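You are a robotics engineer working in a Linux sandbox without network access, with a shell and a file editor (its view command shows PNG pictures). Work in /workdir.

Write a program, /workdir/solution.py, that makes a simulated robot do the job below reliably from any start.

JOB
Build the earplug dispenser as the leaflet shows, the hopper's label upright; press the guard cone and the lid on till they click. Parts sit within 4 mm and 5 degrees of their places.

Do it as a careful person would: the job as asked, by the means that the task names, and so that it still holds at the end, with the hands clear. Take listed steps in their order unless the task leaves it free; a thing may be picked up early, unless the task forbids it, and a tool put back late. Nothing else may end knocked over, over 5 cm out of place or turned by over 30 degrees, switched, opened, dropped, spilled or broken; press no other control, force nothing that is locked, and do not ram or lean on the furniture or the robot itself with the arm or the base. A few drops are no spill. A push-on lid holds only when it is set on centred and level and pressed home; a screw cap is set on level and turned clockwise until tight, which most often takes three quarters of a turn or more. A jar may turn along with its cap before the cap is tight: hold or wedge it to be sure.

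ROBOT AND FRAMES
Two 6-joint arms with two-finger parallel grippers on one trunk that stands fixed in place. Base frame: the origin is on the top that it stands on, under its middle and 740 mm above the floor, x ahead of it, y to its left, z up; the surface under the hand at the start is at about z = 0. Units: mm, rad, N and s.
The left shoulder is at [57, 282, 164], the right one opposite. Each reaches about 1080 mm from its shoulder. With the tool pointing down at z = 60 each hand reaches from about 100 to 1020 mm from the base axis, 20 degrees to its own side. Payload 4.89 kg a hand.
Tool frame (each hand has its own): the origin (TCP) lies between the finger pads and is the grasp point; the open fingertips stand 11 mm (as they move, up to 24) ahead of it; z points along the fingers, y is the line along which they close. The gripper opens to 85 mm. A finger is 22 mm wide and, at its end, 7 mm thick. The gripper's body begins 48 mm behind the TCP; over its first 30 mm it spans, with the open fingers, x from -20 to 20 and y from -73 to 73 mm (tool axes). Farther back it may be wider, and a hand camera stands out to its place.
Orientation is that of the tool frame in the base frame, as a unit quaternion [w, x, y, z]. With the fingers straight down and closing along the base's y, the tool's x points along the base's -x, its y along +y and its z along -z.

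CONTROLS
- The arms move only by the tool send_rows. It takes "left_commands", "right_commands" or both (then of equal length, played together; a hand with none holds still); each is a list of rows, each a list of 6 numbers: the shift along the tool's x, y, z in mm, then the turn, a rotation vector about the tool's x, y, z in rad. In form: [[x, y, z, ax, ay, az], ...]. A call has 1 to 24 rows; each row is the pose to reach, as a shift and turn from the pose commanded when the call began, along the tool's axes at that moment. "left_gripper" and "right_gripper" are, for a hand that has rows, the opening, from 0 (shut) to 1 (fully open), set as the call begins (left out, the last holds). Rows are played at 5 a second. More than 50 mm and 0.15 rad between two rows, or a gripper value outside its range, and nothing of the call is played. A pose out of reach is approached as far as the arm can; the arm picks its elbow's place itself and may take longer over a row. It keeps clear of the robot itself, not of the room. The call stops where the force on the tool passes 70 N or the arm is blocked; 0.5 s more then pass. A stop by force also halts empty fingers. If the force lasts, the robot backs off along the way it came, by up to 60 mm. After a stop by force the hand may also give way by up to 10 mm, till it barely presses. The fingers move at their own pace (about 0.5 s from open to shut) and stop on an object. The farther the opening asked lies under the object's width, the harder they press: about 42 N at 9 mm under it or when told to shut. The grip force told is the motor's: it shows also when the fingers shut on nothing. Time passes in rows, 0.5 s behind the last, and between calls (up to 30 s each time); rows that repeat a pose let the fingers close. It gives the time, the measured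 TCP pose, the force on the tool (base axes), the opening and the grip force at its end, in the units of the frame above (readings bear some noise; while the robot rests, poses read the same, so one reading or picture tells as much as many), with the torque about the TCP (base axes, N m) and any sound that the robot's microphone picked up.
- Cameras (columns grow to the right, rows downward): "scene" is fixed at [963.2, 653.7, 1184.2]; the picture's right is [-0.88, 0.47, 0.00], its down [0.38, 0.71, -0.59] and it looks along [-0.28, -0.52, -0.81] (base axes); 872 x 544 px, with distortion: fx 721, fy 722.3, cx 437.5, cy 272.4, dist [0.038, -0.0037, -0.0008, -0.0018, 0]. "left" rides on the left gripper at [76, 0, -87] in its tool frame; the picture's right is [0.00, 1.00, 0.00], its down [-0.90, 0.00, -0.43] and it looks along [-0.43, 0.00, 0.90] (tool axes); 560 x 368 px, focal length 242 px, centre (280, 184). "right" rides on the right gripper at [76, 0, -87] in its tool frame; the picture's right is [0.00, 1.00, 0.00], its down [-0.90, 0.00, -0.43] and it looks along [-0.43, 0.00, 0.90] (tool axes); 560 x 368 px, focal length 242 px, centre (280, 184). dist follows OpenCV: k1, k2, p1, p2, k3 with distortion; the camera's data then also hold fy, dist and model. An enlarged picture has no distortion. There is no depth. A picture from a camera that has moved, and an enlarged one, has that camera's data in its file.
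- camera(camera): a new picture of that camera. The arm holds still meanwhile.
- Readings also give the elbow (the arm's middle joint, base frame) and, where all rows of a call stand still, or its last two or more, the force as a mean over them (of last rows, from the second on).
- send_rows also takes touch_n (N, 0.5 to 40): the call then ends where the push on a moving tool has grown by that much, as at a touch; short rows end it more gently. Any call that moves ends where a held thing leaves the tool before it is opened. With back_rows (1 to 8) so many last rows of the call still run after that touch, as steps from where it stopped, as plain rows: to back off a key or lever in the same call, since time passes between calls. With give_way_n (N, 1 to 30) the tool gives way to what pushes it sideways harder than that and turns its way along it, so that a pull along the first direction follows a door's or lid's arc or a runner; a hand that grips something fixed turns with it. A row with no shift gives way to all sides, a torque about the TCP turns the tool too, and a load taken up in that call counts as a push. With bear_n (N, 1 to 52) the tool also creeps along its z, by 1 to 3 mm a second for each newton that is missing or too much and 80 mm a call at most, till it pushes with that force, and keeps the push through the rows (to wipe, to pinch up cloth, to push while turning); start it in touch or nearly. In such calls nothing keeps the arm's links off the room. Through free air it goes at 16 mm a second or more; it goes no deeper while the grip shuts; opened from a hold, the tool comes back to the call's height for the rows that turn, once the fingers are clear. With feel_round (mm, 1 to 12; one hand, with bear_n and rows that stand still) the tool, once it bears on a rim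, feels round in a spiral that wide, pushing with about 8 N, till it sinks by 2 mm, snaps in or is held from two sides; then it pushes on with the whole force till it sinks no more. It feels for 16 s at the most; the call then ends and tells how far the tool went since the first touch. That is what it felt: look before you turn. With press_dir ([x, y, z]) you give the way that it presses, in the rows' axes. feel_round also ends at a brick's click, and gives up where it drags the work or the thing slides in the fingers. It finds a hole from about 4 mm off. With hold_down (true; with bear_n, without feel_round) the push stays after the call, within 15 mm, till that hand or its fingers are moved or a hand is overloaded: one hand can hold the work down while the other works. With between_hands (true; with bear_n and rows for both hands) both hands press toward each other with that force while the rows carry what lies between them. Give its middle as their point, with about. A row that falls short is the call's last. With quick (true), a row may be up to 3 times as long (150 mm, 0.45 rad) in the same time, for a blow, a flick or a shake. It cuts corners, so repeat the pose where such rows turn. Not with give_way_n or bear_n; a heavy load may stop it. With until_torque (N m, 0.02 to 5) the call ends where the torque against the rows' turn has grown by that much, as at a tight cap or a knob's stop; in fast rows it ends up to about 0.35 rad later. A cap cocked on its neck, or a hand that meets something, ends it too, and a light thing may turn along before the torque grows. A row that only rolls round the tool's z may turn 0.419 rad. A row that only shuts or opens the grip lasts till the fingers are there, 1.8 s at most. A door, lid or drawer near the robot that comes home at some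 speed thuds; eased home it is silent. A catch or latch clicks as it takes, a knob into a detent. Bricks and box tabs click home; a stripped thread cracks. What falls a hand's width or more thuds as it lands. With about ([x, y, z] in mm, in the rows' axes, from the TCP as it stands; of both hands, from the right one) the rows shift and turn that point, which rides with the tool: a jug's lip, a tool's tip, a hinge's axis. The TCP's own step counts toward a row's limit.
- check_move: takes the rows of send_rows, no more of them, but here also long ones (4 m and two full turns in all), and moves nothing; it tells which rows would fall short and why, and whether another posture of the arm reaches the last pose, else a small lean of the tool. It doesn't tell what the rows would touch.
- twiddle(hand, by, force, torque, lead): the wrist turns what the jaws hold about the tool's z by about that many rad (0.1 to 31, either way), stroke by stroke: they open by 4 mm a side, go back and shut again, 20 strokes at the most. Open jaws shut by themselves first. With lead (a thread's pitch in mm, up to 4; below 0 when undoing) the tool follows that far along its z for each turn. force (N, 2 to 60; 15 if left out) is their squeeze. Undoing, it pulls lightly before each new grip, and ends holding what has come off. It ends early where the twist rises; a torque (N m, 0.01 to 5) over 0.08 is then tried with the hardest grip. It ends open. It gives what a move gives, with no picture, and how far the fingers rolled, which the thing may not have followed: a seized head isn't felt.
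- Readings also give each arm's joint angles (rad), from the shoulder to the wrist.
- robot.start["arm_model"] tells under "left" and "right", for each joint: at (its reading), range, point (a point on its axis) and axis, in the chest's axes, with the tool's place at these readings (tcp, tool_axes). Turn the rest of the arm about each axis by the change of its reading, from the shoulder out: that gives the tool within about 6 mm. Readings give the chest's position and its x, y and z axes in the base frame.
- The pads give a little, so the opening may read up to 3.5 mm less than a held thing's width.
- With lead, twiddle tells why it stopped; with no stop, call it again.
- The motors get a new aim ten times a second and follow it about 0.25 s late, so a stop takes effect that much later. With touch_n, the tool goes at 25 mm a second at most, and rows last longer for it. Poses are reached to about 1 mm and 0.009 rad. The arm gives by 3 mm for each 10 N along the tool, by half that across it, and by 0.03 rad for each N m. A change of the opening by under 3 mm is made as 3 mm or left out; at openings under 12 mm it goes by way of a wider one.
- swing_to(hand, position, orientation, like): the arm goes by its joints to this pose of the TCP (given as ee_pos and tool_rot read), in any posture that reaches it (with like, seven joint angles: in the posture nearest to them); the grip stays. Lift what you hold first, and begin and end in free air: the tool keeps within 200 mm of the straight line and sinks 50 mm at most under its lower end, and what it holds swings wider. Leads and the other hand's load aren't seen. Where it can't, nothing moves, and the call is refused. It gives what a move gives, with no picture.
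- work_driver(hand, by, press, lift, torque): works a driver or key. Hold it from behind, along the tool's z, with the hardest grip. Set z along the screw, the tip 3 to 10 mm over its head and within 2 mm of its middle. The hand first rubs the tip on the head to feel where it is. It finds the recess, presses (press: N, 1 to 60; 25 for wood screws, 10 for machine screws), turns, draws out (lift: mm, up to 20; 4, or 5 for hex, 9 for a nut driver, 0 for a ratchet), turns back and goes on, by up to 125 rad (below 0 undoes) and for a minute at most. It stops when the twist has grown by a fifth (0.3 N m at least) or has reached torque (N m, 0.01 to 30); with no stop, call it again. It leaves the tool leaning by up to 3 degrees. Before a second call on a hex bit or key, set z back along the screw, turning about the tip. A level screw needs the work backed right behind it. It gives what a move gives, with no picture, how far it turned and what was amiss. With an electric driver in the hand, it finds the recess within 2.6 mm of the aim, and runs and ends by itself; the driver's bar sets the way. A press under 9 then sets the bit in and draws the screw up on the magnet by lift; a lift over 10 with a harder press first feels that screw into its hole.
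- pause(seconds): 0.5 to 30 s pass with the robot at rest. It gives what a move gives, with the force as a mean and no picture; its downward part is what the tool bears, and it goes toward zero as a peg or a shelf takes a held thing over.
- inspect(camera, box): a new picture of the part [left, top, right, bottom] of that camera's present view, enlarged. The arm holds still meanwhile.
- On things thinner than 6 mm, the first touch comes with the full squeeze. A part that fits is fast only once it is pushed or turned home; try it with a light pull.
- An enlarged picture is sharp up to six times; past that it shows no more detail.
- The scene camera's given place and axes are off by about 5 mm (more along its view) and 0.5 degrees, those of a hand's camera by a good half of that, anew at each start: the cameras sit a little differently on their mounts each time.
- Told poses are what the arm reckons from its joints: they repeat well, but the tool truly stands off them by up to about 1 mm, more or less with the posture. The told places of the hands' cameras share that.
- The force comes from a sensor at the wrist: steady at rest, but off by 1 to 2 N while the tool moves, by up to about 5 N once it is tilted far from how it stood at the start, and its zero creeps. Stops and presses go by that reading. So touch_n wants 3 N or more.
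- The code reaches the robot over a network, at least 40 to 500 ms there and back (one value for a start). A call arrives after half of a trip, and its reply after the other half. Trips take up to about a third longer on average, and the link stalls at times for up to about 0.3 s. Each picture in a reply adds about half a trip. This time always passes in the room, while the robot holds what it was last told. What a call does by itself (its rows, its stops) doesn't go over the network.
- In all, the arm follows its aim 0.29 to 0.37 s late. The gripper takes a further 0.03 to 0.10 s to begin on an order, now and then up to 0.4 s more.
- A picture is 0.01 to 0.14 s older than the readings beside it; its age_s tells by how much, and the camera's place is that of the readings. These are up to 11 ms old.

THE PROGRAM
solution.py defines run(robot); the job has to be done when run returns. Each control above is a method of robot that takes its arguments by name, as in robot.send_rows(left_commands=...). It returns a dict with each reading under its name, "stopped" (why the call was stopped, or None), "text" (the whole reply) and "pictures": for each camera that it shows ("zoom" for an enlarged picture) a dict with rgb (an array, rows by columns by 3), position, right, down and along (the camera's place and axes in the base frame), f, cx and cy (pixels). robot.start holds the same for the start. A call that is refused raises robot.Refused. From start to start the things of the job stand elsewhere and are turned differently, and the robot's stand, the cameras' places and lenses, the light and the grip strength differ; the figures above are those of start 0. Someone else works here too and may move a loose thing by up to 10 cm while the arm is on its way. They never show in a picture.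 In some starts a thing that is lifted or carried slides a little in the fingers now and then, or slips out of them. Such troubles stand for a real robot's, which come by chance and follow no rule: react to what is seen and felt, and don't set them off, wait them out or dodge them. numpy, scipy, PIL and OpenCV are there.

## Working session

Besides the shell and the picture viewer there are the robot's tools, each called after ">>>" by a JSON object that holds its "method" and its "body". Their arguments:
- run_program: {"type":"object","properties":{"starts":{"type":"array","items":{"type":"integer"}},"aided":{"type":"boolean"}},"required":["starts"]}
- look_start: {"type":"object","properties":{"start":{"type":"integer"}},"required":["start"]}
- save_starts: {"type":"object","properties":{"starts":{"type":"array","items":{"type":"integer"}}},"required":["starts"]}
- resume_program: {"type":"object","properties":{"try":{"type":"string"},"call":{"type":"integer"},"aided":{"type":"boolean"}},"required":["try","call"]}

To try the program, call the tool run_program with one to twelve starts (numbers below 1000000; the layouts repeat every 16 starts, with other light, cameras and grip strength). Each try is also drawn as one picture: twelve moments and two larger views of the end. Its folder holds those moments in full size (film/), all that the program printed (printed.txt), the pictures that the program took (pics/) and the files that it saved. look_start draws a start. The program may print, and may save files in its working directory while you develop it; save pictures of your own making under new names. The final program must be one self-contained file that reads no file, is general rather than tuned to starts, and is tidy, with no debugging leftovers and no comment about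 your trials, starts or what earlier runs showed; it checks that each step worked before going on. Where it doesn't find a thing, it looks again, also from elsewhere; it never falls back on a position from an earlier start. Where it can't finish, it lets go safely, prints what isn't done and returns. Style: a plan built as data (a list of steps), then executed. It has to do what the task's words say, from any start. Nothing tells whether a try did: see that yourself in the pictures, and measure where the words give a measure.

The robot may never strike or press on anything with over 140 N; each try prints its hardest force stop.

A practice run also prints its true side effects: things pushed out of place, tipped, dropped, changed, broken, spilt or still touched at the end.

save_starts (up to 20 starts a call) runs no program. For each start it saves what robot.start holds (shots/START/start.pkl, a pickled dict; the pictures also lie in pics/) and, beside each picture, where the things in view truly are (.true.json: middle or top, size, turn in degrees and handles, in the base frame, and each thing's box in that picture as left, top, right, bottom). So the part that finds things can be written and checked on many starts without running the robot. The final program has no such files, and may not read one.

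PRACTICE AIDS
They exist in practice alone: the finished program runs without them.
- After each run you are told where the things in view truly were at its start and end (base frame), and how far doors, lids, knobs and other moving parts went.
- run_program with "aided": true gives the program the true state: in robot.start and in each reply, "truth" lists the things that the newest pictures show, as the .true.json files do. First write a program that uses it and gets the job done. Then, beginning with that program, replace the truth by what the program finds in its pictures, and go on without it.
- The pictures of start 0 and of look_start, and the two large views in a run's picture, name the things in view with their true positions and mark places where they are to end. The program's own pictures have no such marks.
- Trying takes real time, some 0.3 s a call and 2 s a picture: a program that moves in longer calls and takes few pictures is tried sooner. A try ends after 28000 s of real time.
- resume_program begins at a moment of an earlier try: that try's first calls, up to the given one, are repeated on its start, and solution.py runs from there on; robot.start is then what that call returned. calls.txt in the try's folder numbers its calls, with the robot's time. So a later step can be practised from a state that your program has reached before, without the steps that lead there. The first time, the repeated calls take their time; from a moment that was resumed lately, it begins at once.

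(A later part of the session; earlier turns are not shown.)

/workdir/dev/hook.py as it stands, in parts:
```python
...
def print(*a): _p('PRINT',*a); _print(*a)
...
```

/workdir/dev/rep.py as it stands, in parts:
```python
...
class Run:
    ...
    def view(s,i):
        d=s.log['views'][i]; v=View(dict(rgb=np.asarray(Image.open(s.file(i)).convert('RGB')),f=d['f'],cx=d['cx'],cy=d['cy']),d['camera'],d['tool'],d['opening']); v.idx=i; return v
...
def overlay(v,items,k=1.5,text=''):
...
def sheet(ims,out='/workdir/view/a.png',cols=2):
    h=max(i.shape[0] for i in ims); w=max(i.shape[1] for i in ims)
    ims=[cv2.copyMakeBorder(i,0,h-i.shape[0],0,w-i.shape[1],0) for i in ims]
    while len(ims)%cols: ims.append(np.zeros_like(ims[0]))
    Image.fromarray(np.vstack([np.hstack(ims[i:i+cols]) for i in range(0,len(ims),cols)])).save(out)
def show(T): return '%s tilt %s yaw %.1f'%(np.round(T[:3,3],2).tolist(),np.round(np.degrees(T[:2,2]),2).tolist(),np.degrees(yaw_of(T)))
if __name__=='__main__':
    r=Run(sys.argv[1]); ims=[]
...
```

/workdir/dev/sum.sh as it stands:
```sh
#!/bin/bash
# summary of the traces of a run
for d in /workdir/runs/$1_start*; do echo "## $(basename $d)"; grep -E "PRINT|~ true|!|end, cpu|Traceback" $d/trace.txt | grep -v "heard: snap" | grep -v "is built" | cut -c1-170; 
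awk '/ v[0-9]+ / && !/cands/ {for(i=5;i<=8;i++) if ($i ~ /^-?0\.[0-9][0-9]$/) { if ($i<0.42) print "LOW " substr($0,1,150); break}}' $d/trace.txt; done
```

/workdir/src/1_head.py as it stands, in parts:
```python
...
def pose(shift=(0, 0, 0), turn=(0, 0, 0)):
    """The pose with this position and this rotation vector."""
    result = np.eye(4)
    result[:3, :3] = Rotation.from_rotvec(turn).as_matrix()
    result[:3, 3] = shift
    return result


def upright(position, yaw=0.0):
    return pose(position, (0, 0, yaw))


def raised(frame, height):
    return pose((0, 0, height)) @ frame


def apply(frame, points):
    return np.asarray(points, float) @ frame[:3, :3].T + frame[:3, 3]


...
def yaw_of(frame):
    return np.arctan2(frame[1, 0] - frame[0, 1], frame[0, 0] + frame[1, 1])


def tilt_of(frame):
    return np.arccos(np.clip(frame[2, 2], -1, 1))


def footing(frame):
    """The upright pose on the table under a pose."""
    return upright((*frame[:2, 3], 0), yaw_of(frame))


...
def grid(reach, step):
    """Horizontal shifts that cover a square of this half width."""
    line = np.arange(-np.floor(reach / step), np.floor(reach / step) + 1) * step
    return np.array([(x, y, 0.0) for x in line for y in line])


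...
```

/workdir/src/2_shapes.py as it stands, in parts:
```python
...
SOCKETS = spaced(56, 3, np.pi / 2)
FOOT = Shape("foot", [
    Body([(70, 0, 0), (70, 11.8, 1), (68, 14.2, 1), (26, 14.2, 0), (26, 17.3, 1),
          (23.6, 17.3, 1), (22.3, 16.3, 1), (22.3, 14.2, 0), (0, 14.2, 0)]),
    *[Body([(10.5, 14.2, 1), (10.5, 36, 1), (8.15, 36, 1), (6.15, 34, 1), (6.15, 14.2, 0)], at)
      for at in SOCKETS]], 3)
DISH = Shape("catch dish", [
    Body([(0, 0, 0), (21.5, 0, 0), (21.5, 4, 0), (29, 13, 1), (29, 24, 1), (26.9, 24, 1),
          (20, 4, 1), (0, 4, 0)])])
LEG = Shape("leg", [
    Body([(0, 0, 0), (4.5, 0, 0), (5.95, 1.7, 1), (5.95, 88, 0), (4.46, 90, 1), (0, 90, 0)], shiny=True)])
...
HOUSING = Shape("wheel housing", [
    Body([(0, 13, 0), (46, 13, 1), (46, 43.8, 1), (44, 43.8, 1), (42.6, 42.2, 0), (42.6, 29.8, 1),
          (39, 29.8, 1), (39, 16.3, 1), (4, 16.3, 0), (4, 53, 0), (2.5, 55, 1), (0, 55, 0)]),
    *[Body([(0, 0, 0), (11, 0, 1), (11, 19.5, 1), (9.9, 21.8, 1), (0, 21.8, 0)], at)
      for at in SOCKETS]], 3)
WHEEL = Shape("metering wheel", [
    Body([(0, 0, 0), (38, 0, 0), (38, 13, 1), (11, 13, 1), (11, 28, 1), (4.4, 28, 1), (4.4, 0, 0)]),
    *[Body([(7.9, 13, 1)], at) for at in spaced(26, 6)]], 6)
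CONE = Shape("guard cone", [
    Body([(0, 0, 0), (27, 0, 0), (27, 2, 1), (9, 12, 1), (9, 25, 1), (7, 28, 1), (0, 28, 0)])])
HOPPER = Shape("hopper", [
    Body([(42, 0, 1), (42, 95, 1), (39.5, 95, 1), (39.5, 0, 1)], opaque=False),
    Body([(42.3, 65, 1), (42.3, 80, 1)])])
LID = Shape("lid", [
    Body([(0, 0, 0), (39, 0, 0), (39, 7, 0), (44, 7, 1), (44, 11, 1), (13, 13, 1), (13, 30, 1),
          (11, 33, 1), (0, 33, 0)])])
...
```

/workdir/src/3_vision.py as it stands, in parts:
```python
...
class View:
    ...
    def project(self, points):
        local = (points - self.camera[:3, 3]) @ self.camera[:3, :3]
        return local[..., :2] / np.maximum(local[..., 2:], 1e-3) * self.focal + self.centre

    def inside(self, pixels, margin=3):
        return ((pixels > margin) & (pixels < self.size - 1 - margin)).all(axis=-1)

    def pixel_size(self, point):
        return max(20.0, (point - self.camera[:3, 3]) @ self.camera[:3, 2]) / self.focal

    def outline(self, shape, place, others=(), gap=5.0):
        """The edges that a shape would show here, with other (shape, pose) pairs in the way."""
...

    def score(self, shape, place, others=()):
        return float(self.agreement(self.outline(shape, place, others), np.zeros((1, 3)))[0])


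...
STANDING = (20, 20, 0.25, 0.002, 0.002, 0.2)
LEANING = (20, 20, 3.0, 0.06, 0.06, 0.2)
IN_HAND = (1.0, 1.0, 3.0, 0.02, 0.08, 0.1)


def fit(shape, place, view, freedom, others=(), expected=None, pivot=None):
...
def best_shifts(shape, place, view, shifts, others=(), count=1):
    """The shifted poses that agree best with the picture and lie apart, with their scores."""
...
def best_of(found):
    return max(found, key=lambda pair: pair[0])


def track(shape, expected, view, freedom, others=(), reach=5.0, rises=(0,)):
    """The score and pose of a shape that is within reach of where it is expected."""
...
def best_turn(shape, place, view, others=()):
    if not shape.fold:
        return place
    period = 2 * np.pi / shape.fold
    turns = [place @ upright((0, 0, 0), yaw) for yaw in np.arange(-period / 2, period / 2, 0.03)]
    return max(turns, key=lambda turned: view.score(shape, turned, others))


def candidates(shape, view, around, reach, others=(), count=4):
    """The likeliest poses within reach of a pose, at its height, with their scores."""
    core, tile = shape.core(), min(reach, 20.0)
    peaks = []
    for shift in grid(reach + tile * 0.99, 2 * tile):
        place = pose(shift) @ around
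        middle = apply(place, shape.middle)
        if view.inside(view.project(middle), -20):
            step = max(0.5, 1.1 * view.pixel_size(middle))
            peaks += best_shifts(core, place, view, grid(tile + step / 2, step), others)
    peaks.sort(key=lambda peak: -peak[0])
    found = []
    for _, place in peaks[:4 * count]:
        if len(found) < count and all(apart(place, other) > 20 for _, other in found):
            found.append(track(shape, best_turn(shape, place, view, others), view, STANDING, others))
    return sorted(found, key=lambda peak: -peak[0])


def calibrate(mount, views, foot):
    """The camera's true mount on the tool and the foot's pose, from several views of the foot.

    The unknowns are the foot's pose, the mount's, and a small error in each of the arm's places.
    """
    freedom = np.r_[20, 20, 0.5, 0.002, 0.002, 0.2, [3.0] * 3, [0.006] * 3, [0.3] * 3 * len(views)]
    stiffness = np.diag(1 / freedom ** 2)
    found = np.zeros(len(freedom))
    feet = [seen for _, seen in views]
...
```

>>> {"method": "run_program", "body": {"starts": [46,47,48,49,50,51], "aided": true}}

```text
start 46: the program ran to its end; ended at 619 s after 261 calls; force stops 0; side effects: none; picture: runs/014_start46/film.png
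truly, at the start (base frame, mm): dispenser foot middle [513.0, -45.0, 18.0], turned -147.0 degrees; dispenser leg middle [651.0, -380.0, 49.0], turned 90.0 degrees; dispenser leg middle [652.0, -320.0, 49.0], turned 90.0 degrees; dispenser leg middle [652.0, -260.0, 49.0], turned 90.0 degrees; catch dish middle [567.0, -243.0, 16.0], turned 90.0 degrees; wheel housing middle [496.0, -344.0, 32.0], turned 90.0 degrees; metering wheel middle [593.0, 181.0, 18.0], turned 89.0 degrees; clear hopper middle [477.0, 310.0, 52.0], turned -92.0 degrees; guard cone middle [595.0, 291.0, 18.0], turned 89.0 degrees; hopper lid middle [473.0, 183.0, 21.0], turned 89.0 degrees; leg tray middle [567.0, -305.0, 12.0], turned 90.0 degrees; hopper tray middle [524.0, 238.0, 6.0], turned 89.0 degrees; leaflet middle [237.0, -30.0, 133.0], turned 97.0 degrees
truly, at the end (base frame, mm): dispenser foot middle [511.0, -44.0, 18.0], turned -148.0 degrees; dispenser leg middle [537.0, 6.0, 59.0], turned 48.0 degrees; dispenser leg middle [455.0, -45.0, 59.0], turned 58.0 degrees; dispenser leg middle [541.0, -93.0, 59.0], turned 92.0 degrees; catch dish middle [512.0, -45.0, 26.0], turned 78.0 degrees; wheel housing middle [498.0, -39.0, 120.0], turned 92.0 degrees; metering wheel middle [508.0, -38.0, 123.0], turned 90.0 degrees; clear hopper middle [502.0, -25.0, 174.0], turned -90.0 degrees; guard cone middle [506.0, -34.0, 151.0], turned 89.0 degrees; hopper lid middle [473.0, 183.0, 21.0], turned 89.0 degrees; hopper tray middle [524.0, 238.0, 6.0], turned 89.0 degrees; leg tray middle [567.0, -305.0, 12.0], turned 90.0 degrees; leaflet middle [237.0, -30.0, 133.0], turned 97.0 degrees
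The catch dish: it slipped out of the fingers.
The metering wheel: it slipped out of the fingers.
The guard cone: it slipped out of the fingers.
The hopper: it slipped out of the fingers.
The hopper: the right arm was stopped: stopped in row 8 (right hand): the arm was blocked; the commanded pose is now the measured one.
The hopper: the right arm was stopped: stopped in row 4 (right hand): the arm was blocked (forearm on something outside); the commanded pose is now the measured one.
The hopper: the right arm was stopped: stopped in row 3 (right hand): the arm was blocked (forearm on something outside); the commanded pose is now the measured one.
The hopper: the right arm was stopped: stopped in row 3 (right hand): the arm was blocked; the commanded pose is now the measured one.
Stopped, as the hopper could not be put in. Not put in: hopper, lid.

start 47: the program ran to its end; ended at 187 s after 72 calls; force stops 0; side effects: none; picture: runs/014_start47/film.png
truly, at the start (base frame, mm): dispenser foot middle [630.0, -6.0, 18.0], turned -61.0 degrees; dispenser leg middle [614.0, -331.0, 49.0], turned 105.0 degrees; dispenser leg middle [598.0, -273.0, 49.0], turned 105.0 degrees; dispenser leg middle [583.0, -215.0, 49.0], turned 105.0 degrees; catch dish middle [496.0, -220.0, 16.0], turned 105.0 degrees; wheel housing middle [455.0, -337.0, 32.0], turned 105.0 degrees; metering wheel middle [615.0, 256.0, 18.0], turned 104.0 degrees; clear hopper middle [469.0, 341.0, 52.0], turned 140.0 degrees; guard cone middle [561.0, 390.0, 18.0], turned 99.0 degrees; hopper lid middle [499.0, 225.0, 21.0], turned 104.0 degrees; leg tray middle [512.0, -280.0, 12.0], turned 105.0 degrees; hopper tray middle [533.0, 292.0, 6.0], turned 104.0 degrees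; leaflet middle [204.0, -33.0, 133.0], turned 84.0 degrees
truly, at the end (base frame, mm): dispenser foot middle [630.0, -6.0, 18.0], turned -61.0 degrees; dispenser leg middle [614.0, -331.0, 49.0], turned 105.0 degrees; dispenser leg middle [598.0, -273.0, 49.0], turned 105.0 degrees; dispenser leg middle [583.0, -215.0, 49.0], turned 105.0 degrees; catch dish middle [629.0, -6.0, 26.0], turned 112.0 degrees; wheel housing middle [455.0, -337.0, 32.0], turned 105.0 degrees; metering wheel middle [615.0, 256.0, 18.0], turned 104.0 degrees; clear hopper middle [469.0, 341.0, 52.0], turned 140.0 degrees; guard cone middle [561.0, 390.0, 18.0], turned 99.0 degrees; hopper lid middle [499.0, 225.0, 21.0], turned 104.0 degrees; leg tray middle [512.0, -280.0, 12.0], turned 105.0 degrees; hopper tray middle [533.0, 292.0, 6.0], turned 104.0 degrees; leaflet middle [213.0, -35.0, 133.0], turned 87.0 degrees
The catch dish: it slipped out of the fingers.
Stopped, as the catch dish is not to be seen. Not put in: catch dish, leg, leg, leg, wheel housing, metering wheel, guard cone, hopper, lid.

start 48: the program ran to its end; ended at 238 s after 102 calls; force stops 0; side effects: none; picture: runs/014_start48/film.png
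truly, at the start (base frame, mm): dispenser foot middle [502.0, -23.0, 18.0], turned -25.0 degrees; dispenser leg middle [567.0, -385.0, 49.0], turned 95.0 degrees; dispenser leg middle [562.0, -325.0, 49.0], turned 95.0 degrees; dispenser leg middle [556.0, -266.0, 49.0], turned 95.0 degrees; catch dish middle [470.0, -257.0, 16.0], turned 95.0 degrees; wheel housing middle [409.0, -365.0, 32.0], turned 95.0 degrees; metering wheel middle [545.0, 206.0, 18.0], turned 87.0 degrees; clear hopper middle [441.0, 334.0, 52.0], turned -44.0 degrees; guard cone middle [551.0, 315.0, 18.0], turned 87.0 degrees; hopper lid middle [426.0, 211.0, 21.0], turned 87.0 degrees; hopper tray middle [478.0, 264.0, 6.0], turned 87.0 degrees; leg tray middle [476.0, -318.0, 12.0], turned 95.0 degrees; leaflet middle [189.0, -82.0, 133.0], turned 87.0 degrees
truly, at the end (base frame, mm): dispenser foot middle [502.0, -23.0, 18.0], turned -25.0 degrees; dispenser leg middle [567.0, -385.0, 49.0], turned 95.0 degrees; dispenser leg middle [562.0, -325.0, 49.0], turned 95.0 degrees; dispenser leg middle [556.0, -266.0, 49.0], turned 95.0 degrees; catch dish middle [490.0, -115.0, 18.0], turned 90.0 degrees; wheel housing middle [409.0, -365.0, 32.0], turned 95.0 degrees; metering wheel middle [545.0, 206.0, 18.0], turned 87.0 degrees; clear hopper middle [441.0, 334.0, 52.0], turned -44.0 degrees; guard cone middle [551.0, 315.0, 18.0], turned 87.0 degrees; hopper lid middle [426.0, 211.0, 21.0], turned 87.0 degrees; leg tray middle [476.0, -318.0, 12.0], turned 95.0 degrees; hopper tray middle [478.0, 264.0, 6.0], turned 87.0 degrees; leaflet middle [208.0, -88.0, 133.0], turned 92.0 degrees
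The catch dish: it slipped out of the fingers.
Stopped, as the catch dish is not to be seen. Not put in: catch dish, leg, leg, leg, wheel housing, metering wheel, guard cone, hopper, lid.

start 49: the program ran to its end; ended at 180 s after 72 calls; force stops 0; side effects: none; picture: runs/014_start49/film.png
truly, at the start (base frame, mm): dispenser foot middle [628.0, -88.0, 18.0], turned 41.0 degrees; dispenser leg middle [597.0, -468.0, 49.0], turned 79.0 degrees; dispenser leg middle [608.0, -409.0, 49.0], turned 79.0 degrees; dispenser leg middle [619.0, -350.0, 49.0], turned 79.0 degrees; catch dish middle [539.0, -317.0, 16.0], turned 79.0 degrees; wheel housing middle [451.0, -404.0, 32.0], turned 79.0 degrees; metering wheel middle [621.0, 146.0, 18.0], turned 90.0 degrees; clear hopper middle [487.0, 254.0, 52.0], turned 90.0 degrees; guard cone middle [586.0, 256.0, 18.0], turned 63.0 degrees; hopper lid middle [501.0, 146.0, 21.0], turned 90.0 degrees; hopper tray middle [552.0, 202.0, 6.0], turned 90.0 degrees; leg tray middle [527.0, -378.0, 12.0], turned 79.0 degrees; leaflet middle [216.0, -62.0, 133.0], turned 80.0 degrees
truly, at the end (base frame, mm): dispenser foot middle [628.0, -88.0, 18.0], turned 41.0 degrees; dispenser leg middle [597.0, -468.0, 49.0], turned 79.0 degrees; dispenser leg middle [608.0, -409.0, 49.0], turned 79.0 degrees; dispenser leg middle [619.0, -350.0, 49.0], turned 79.0 degrees; catch dish middle [612.0, -93.0, 30.0], turned 37.0 degrees; wheel housing middle [451.0, -404.0, 32.0], turned 79.0 degrees; metering wheel middle [621.0, 146.0, 18.0], turned 90.0 degrees; clear hopper middle [487.0, 254.0, 52.0], turned 90.0 degrees; guard cone middle [586.0, 256.0, 18.0], turned 63.0 degrees; hopper lid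 middle [501.0, 146.0, 21.0], turned 90.0 degrees; leg tray middle [527.0, -378.0, 12.0], turned 79.0 degrees; hopper tray middle [552.0, 202.0, 6.0], turned 90.0 degrees; leaflet middle [232.0, -70.0, 133.0], turned 85.0 degrees
The catch dish: it slipped out of the fingers.
Stopped, as the catch dish is not to be seen. Not put in: catch dish, leg, leg, leg, wheel housing, metering wheel, guard cone, hopper, lid.

start 50: the program ran to its end; ended at 199 s after 75 calls; force stops 0; side effects: none; picture: runs/014_start50/film.png
truly, at the start (base frame, mm): dispenser foot middle [573.0, -3.0, 18.0], turned 70.0 degrees; dispenser leg middle [599.0, -386.0, 49.0], turned 97.0 degrees; dispenser leg middle [592.0, -326.0, 49.0], turned 97.0 degrees; dispenser leg middle [584.0, -267.0, 49.0], turned 97.0 degrees; catch dish middle [497.0, -261.0, 16.0], turned 97.0 degrees; wheel housing middle [441.0, -371.0, 32.0], turned 97.0 degrees; metering wheel middle [585.0, 188.0, 18.0], turned 80.0 degrees; clear hopper middle [499.0, 334.0, 52.0], turned 18.0 degrees; guard cone middle [604.0, 296.0, 18.0], turned 80.0 degrees; hopper lid middle [467.0, 208.0, 21.0], turned 80.0 degrees; hopper tray middle [526.0, 255.0, 6.0], turned 80.0 degrees; leg tray middle [505.0, -323.0, 12.0], turned 97.0 degrees; leaflet middle [222.0, -94.0, 133.0], turned 90.0 degrees
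truly, at the end (base frame, mm): dispenser foot middle [573.0, -3.0, 18.0], turned 70.0 degrees; dispenser leg middle [599.0, -386.0, 49.0], turned 97.0 degrees; dispenser leg middle [592.0, -326.0, 49.0], turned 97.0 degrees; dispenser leg middle [584.0, -267.0, 49.0], turned 97.0 degrees; catch dish middle [569.0, -17.0, 30.0], turned 123.0 degrees; wheel housing middle [453.0, -372.0, 32.0], turned 83.0 degrees; metering wheel middle [585.0, 188.0, 18.0], turned 80.0 degrees; clear hopper middle [499.0, 334.0, 52.0], turned 18.0 degrees; guard cone middle [604.0, 296.0, 18.0], turned 80.0 degrees; hopper lid middle [467.0, 208.0, 21.0], turned 80.0 degrees; leg tray middle [505.0, -323.0, 12.0], turned 97.0 degrees; hopper tray middle [526.0, 255.0, 6.0], turned 80.0 degrees; leaflet middle [222.0, -94.0, 133.0], turned 90.0 degrees
The catch dish: it slipped out of the fingers.
Stopped, as the catch dish is not to be seen. Not put in: catch dish, leg, leg, leg, wheel housing, metering wheel, guard cone, hopper, lid.

start 51: the program ran to its end; ended at 371 s after 162 calls; force stops 0; side effects: none; picture: runs/014_start51/film.png
truly, at the start (base frame, mm): dispenser foot middle [534.0, -94.0, 18.0], turned -120.0 degrees; dispenser leg middle [613.0, -438.0, 49.0], turned 93.0 degrees; dispenser leg middle [609.0, -378.0, 49.0], turned 93.0 degrees; dispenser leg middle [606.0, -318.0, 49.0], turned 93.0 degrees; catch dish middle [521.0, -305.0, 16.0], turned 93.0 degrees; wheel housing middle [456.0, -411.0, 32.0], turned 93.0 degrees; metering wheel middle [576.0, 110.0, 18.0], turned 69.0 degrees; clear hopper middle [489.0, 259.0, 52.0], turned 69.0 degrees; guard cone middle [592.0, 209.0, 18.0], turned -106.0 degrees; hopper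 lid middle [464.0, 153.0, 21.0], turned 69.0 degrees; hopper tray middle [531.0, 187.0, 6.0], turned 69.0 degrees; leg tray middle [524.0, -367.0, 12.0], turned 93.0 degrees; leaflet middle [195.0, -71.0, 133.0], turned 80.0 degrees
truly, at the end (base frame, mm): dispenser foot middle [534.0, -94.0, 18.0], turned -120.0 degrees; dispenser leg middle [484.0, -122.0, 59.0], turned 122.0 degrees; dispenser leg middle [583.0, -122.0, 59.0], turned 90.0 degrees; dispenser leg middle [533.0, -38.0, 59.0], turned 124.0 degrees; catch dish middle [537.0, -94.0, 31.0], turned 61.0 degrees; wheel housing middle [526.0, -112.0, 81.0], turned 120.0 degrees; metering wheel middle [576.0, 110.0, 18.0], turned 69.0 degrees; clear hopper middle [489.0, 259.0, 52.0], turned 69.0 degrees; guard cone middle [592.0, 209.0, 18.0], turned -106.0 degrees; hopper lid middle [464.0, 153.0, 21.0], turned 69.0 degrees; leg tray middle [524.0, -367.0, 12.0], turned 93.0 degrees; hopper tray middle [531.0, 187.0, 6.0], turned 69.0 degrees; leaflet middle [230.0, -86.0, 133.0], turned 90.0 degrees
The catch dish: it slipped out of the fingers.
The wheel housing: it slipped out of the fingers.
Stopped, as the wheel housing is not to be seen. Not put in: wheel housing, metering wheel, guard cone, hopper, lid.
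```

```bash
cd /workdir; dev/sum.sh 014 | grep -v "open 17\|open 18\|open 25\|LOW\|true in-hand\|slipped out"
```

```text
## 014_start46
  106 #34       ! forced drop at [559.0, -210.0, 146.0] row 2 of 8
  106 #34       ! now catch dish [561, -233, 16] t0 y86
  326 #141       ! forced drop at [513.0, -44.0, 160.0] row 6 of 7
  326 #141       ! now wheel housing [502, -45, 116] t0 y93
  381 #163       ! forced drop at [580.0, 149.0, 206.0] row 2 of 12
  381 #163       ! now metering wheel [581, 150, 22] t6 y89
  451 #195       ! forced drop at [595.0, 292.0, 72.0] row 7 of 7
  451 #195       ! now guard cone [595, 292, 18] t0 y88
  532 #231       ! forced drop at [511.0, -4.0, 255.0] row 5 of 7
  532 #231       ! now hopper [512, -45, 166] t0 y-88
  611 #257       ! send_rows the right forearm leant on something, up to 40 N
  611 #257       ! send_rows stopped in row 8 (right hand): the arm was blocked; the commanded pose is now the measured one
  611 #257 PRINT The hopper: the right arm was stopped: stopped in row 8 (right hand): the arm was blocked; the commanded pose is now the measured one.
  612 #258       ! send_rows the right forearm leant on something, up to 31 N
  612 #258       ! send_rows stopped in row 4 (right hand): the arm was blocked (forearm on something outside); the commanded pose is now the measured one
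  612 #258 PRINT The hopper: the right arm was stopped: stopped in row 4 (right hand): the arm was blocked (forearm on something outside); the commanded pose is now the m
  614 #259       ! send_rows the right forearm leant on something, up to 58 N
  614 #259       ! send_rows stopped in row 3 (right hand): the arm was blocked (forearm on something outside); the commanded pose is now the measured one
  614 #259 PRINT The hopper: the right arm was stopped: stopped in row 3 (right hand): the arm was blocked (forearm on something outside); the commanded pose is now the m
  615 #260       ! send_rows the right forearm leant on something, up to 53 N
  615 #260       ! send_rows stopped in row 3 (right hand): the arm was blocked; the commanded pose is now the measured one
  615 #260 PRINT The hopper: the right arm was stopped: stopped in row 3 (right hand): the arm was blocked; the commanded pose is now the measured one.
  615 #260 PRINT Stopped, as the hopper could not be put in. Not put in: hopper, lid.
  619 #261       ! send_rows the right forearm leant on something, up to 9 N
  619 #261 end, cpu 99
## 014_start47
  101 #35       ! forced drop at [629.0, -6.0, 127.0] row 4 of 16
  101 #35       ! now catch dish [629, -6, 26] t0 y112
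  183 #71 PRINT Stopped, as the catch dish is not to be seen. Not put in: catch dish, leg, leg, leg, wheel housing, metering wheel, guard cone, hopper, lid.
  187 #72 end, cpu 42
## 014_start48
   95 #34       ! forced drop at [488.0, -123.0, 146.0] row 5 of 9
   95 #34       ! now catch dish [490, -115, 18] t17 y90
  180 #74       ! send_rows the right upper arm leant on something, up to 4 N
  223 #94       ! send_rows the right upper arm leant on something, up to 5 N
  234 #101 PRINT Stopped, as the catch dish is not to be seen. Not put in: catch dish, leg, leg, leg, wheel housing, metering wheel, guard cone, hopper, lid.
  238 #102 end, cpu 47
## 014_start49
   94 #33       ! forced drop at [624.0, -100.0, 145.0] row 9 of 10
   94 #33       ! now catch dish [612, -93, 30] t0 y37
  176 #71 PRINT Stopped, as the catch dish is not to be seen. Not put in: catch dish, leg, leg, leg, wheel housing, metering wheel, guard cone, hopper, lid.
  180 #72 end, cpu 45
## 014_start50
  103 #35       ! forced drop at [570.0, -16.0, 149.0] row 9 of 10
  103 #35       ! now catch dish [569, -17, 30] t0 y123
  195 #74 PRINT Stopped, as the catch dish is not to be seen. Not put in: catch dish, leg, leg, leg, wheel housing, metering wheel, guard cone, hopper, lid.
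  199 #75 end, cpu 44
## 014_start51
   98 #33       ! forced drop at [523.0, -276.0, 146.0] row 2 of 9
   98 #33       ! now catch dish [522, -282, 16] t0 y84
  287 #136       ! forced drop at [529.0, -106.0, 189.0] row 11 of 15
  287 #136       ! now wheel housing [520, -112, 132] t0 y120
  366 #161 PRINT Stopped, as the wheel housing is not to be seen. Not put in: wheel housing, metering wheel, guard cone, hopper, lid.
  371 #162 end, cpu 82
```

```bash
cd /workdir; grep -A40 "#231 .*forced" runs/014_start46/trace.txt | cut -c1-190 | head -36
```

```text
  532 #231       ! forced drop at [511.0, -4.0, 255.0] row 5 of 7
  532 #231       ! now hopper [512, -45, 166] t0 y-88
  538 #232       ~ true in-hand change [0.5, -1.1, 48.6] tilt 0 open 0.0 at [512.0, -45.0, 166.0]
  538 #232 PRINT The hopper: it slipped out of the fingers.
  546 #235    v72 hopper 0.00 [512.6, -44.2, 4.0] t[-0.5, -0.8] y2.9 moved 0.5    TRUE [501, 22, 177] t25 y-88
  549 #237    v73 cands hopper [(0.29, [526, -43, 4]), (0.25, [543, -18, 4]), (0.23, [712, -219, 4]), (0.22, [572, -23, 4])]
  560 #240    v74 cands hopper [(0.4, [532, -39, 4]), (0.27, [556, -58, 4]), (0.21, [523, -25, 4])]
  570 #243    v75 cands hopper [(0.24, [445, -136, 4]), (0.23, [522, -72, 4]), (0.21, [467, -218, 4])]
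  579 #246    v76 cands hopper [(0.3, [472, 172, 4]), (0.27, [780, 330, 4]), (0.23, [464, 87, 4])]
  579 #246    v76 lid 0.85 [472.5, 183.5, 4.0] t[0.0, -0.0] y0.0 moved 4.0    TRUE [473, 183, 21] t0 y89
  586 #248    v77 hopper 0.05 [778.3, 320.1, 3.6] t[-0.3, -0.0] y-0.0 moved 10.1    TRUE [502, -25, 174] t19 y-90
  599 #254    v79 cands hopper [(0.29, [469, 200, 4]), (0.21, [353, 272, 4]), (0.2, [712, 480, 4])]
  599 #254    v79 lid 0.83 [472.4, 183.9, 4.0] t[0.0, -0.0] y0.0 moved 3.7    TRUE [473, 183, 21] t0 y89
  604 #256    v80 cands hopper [(0.27, [766, -601, 4]), (0.25, [765, -540, 4])]
  611 #257       ! send_rows the right forearm leant on something, up to 40 N
  611 #257       ! send_rows stopped in row 8 (right hand): the arm was blocked; the commanded pose is now the measured one
  611 #257 PRINT The hopper: the right arm was stopped: stopped in row 8 (right hand): the arm was blocked; the commanded pose is now the measured one.
  612 #258       ! send_rows the right forearm leant on something, up to 31 N
  612 #258       ! send_rows stopped in row 4 (right hand): the arm was blocked (forearm on something outside); the commanded pose is now the measured one
  612 #258 PRINT The hopper: the right arm was stopped: stopped in row 4 (right hand): the arm was blocked (forearm on something outside); the commanded pose is now the measured one.
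  614 #259       ! send_rows the right forearm leant on something, up to 58 N
  614 #259       ! send_rows stopped in row 3 (right hand): the arm was blocked (forearm on something outside); the commanded pose is now the measured one
  614 #259 PRINT The hopper: the right arm was stopped: stopped in row 3 (right hand): the arm was blocked (forearm on something outside); the commanded pose is now the measured one.
  615 #260       ! send_rows the right forearm leant on something, up to 53 N
  615 #260       ! send_rows stopped in row 3 (right hand): the arm was blocked; the commanded pose is now the measured one
  615 #260 PRINT The hopper: the right arm was stopped: stopped in row 3 (right hand): the arm was blocked; the commanded pose is now the measured one.
  615 #260 PRINT Stopped, as the hopper could not be put in. Not put in: hopper, lid.
  619 #261       ! send_rows the right forearm leant on something, up to 9 N
  619 #261 end, cpu 99
```

View /workdir/runs/014_start46/film.png

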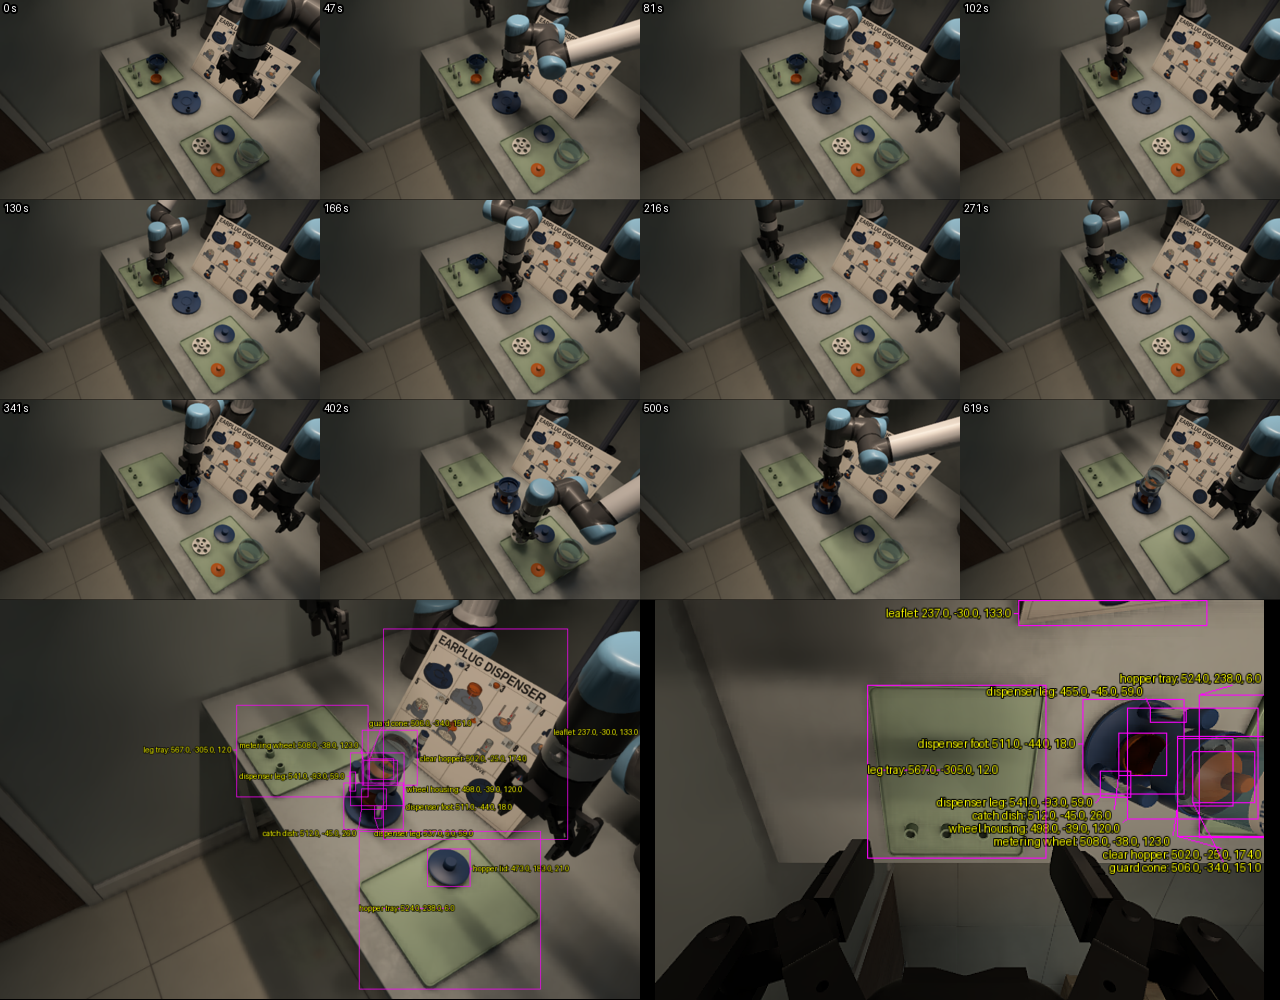

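```bash
cd /workdir; python3 - <<'P'
s=open('src/3_vision.py').read()
a=s.index("def candidates("); b=s.index("def calibrate(")
s=s[:a]+'''def best_lean(shape, place, view, others=()):
    """The pose near this one, leaning by up to STEEPEST, that agrees best with the picture."""
    middle = apply(place, shape.middle)
    step, ray = 1.2 * view.pixel_size(middle), middle - view.camera[:3, 3]
    peaks = []
    for turn in grid(STEEPEST, min(0.12, 6 / shape.height)):
        if norm(turn) <= STEEPEST:
            across = grid(3 + norm(turn) * shape.height / 2, step)
            shifts = np.vstack([across + share * ray for share in (-0.03, 0, 0.03)])
            leaning = place @ pose(shape.middle, turn) @ pose(-shape.middle)
            peaks += best_shifts(shape, leaning, view, shifts, others)
    return best_of(peaks)[1]


def candidates(shape, view, starts, reach, others=(), count=4, leaning=False):
    """The likeliest poses within a horizontal reach of some others, with their scores."""
    core, tile, peaks = shape.core(), 20.0, []
    for place in (pose(shift) @ start for start in starts for shift in grid(reach, 2 * tile)):
        middle = apply(place, shape.middle)
        if view.inside(view.project(middle), -20):
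            step = max(0.5, 1.1 * view.pixel_size(middle))
            peaks += best_shifts(core, place, view, grid(tile + step / 2, step), others)
    found, tried = [], []
    for _, place in sorted(peaks, key=lambda peak: -peak[0]):
        middle = apply(place, shape.middle)
        pixel, spread = view.project(middle), (8 if leaning else 20) / view.pixel_size(middle)
        if len(found) < count and all(norm(pixel - other) > spread for other in tried):
            tried.append(pixel)
            place = best_lean(core, place, view, others) if leaning else place
            found.append(track(shape, best_turn(shape, place, view, others), view,
                               LEANING if leaning else STANDING, others))
    return sorted(found, key=lambda peak: -peak[0])


'''+s[b:]
s=s.replace("IN_HAND = (1.0, 1.0, 3.0, 0.02, 0.08, 0.1)\n","IN_HAND = (1.0, 1.0, 3.0, 0.02, 0.08, 0.1)\nSTEEPEST = 0.62             # the most that a fallen part is sought to lean\n")
s=s.replace('''    def score(self, shape, place, others=()):
''','''    def blot(self, shape, place, others=()):
        """Let a known shape's edges count for no other."""
        width = 1 + int(round(0.8 / self.pixel_size(place[:3, 3])))
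        for x, y in self.outline(shape, place, others, gap=1.5).pixels.clip(-99, 9999).round():
            cv2.circle(self.edge_field, (int(x), int(y)), width, 0, -1)

    def score(self, shape, place, others=()):
''')
open('src/3_vision.py','w').write(s)
P
cat > dev/t3.py <<'P'
exec(open('/workdir/dev/rep.py').read().split("if __name__")[0])
import re,time
SH={'catch dish':DISH,'wheel housing':HOUSING,'metering wheel':WHEEL,'guard cone':CONE,'hopper':HOPPER,'lid':LID,'leg':LEG}
def known(r,i,name):
    """built parts from the last good fits"""
    foot=[f['out'] for f in r.fits if f['shape']=='FOOT' and f['view']<i][-1]; foot=footing(foot)
    order=['catch dish','leg','wheel housing','metering wheel','guard cone','hopper','lid']; k=order.index(name)
    hs=[f['out'] for f in r.fits if f['shape']=='HOUSING' and f['view']<i]
    h=upright((*foot[:2,3],88.2),yaw_of(hs[-1])) if hs else None
    L=[(FOOT,foot)]
    if k>0: L.append((DISH,raised(foot,14.2)))
    if k>1: L+=[(LEG,foot@upright((*s,14.2))) for s in SOCKETS]
    if k>2: L.append((HOUSING,h))
    if k>3: L.append((WHEEL,raised(h,16.3)))
    if k>4: L.append((CONE,raised(h,44.3)))
    if k>5: L.append((HOPPER,raised(h,29.8)))
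    return L
ims=[]
for key in sys.argv[1:]:
    r=Run(key); T=open(r.dir+'/trace.txt').read().split('\n')
    for n,l in enumerate(T):
        if 'forced drop' not in l: continue
        at=json.loads(re.search(r'at (\[.*?\])',l)[1]); name=re.search(r'now (.*?) \[',T[n+1])[1]; call=int(re.search(r'#(\d+)',l)[1])
        i=next((k for k,v in enumerate(r.log['views']) if v['call']>call and v['f']<260 and v['opening']>80),None)
        if i is None or r.log['views'][i]['call']>call+8: continue
        v=r.view(i); shape=SH[name]; K=known(r,i,name); t0=time.time()
        for j,(s,p) in enumerate(K): v.blot(s,p,K[:j]+K[j+1:])
        top=max([20]+[p[2,3]+s.height for s,p in K if norm(p[:2,3]-at[:2])<160])
        found=candidates(shape,v,[upright((*at[:2],z)) for z in np.arange(2,top+8,8)],80,count=6,leaning=True)
        tr=[t for t in r.log['views'][i]['truth'] if t['name'].split()[-1]==name.split()[-1]]
        print(key,i,name,'TRUE',[(t['centre'],t['tilt']) for t in tr],'%.1fs'%(time.time()-t0))
        for s,p in found[:4]: print('    %.2f'%s,apply(p,shape.middle).round(1),'tilt %.0f'%np.degrees(tilt_of(p)))
        ims.append(overlay(v,[(shape,found[0][1],())],1.0,key+' '+name))
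sheet(ims,cols=3)
P
python3 dev/t3.py 14:46 14:47 14:48 14:49 14:50 14:51
```

```text
14:46 13 catch dish TRUE [([561.0, -233.0, 16.0], 0)] 2.6s
    0.78 [ 563.5 -233.4    4.7] tilt 5
    0.29 [ 456.4 -211.1   29.8] tilt 20
    0.27 [ 668.8 -216.2   12.6] tilt 6
    0.27 [ 659.9 -299.1   37.1] tilt 33
14:46 73 hopper TRUE [([502.0, -25.0, 174.0], 19)] 210.0s
    0.32 [601.6  87.5 164.2] tilt 36
    0.30 [589.9  84.3 181.7] tilt 36
    0.30 [528.5 -19.  150.5] tilt 30
    0.26 [542.2 -24.  121.8] tilt 30
14:48 13 catch dish TRUE [([490.0, -115.0, 18.0], 17)] 3.0s
    0.58 [ 489.8 -114.8   14.8] tilt 15
    0.37 [ 565.1 -211.2   21.2] tilt 34
    0.30 [ 550.9 -203.3   38.3] tilt 28
    0.26 [ 542.1 -151.6   54.1] tilt 21
14:49 13 catch dish TRUE [([612.0, -93.0, 30.0], 0)] 3.1s
    0.66 [611.1 -94.   30.3] tilt 0
    0.52 [ 611.2 -101.1    3.6] tilt 36
    0.43 [613.3 -93.1  22.4] tilt 30
    0.15 [ 648.5 -118.9   62.8] tilt 36
14:50 13 catch dish TRUE [([569.0, -17.0, 30.0], 0)] 3.2s
    0.56 [568.7 -17.1  31. ] tilt 8
    0.16 [676.   -6.4  37.6] tilt 36
    0.13 [517.  -14.5   3.2] tilt 34
    0.13 [548.   31.8   4.7] tilt 19
14:51 44 wheel housing TRUE [([526.0, -112.0, 81.0], 37)] 39.6s
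    0.20 [545.7 -98.9  30.9] tilt 32
    0.20 [ 528.6 -107.9   81.3] tilt 33
    0.19 [546.4 -98.6  29. ] tilt 31
    0.16 [ 512.3 -112.8  108.9] tilt 25
```

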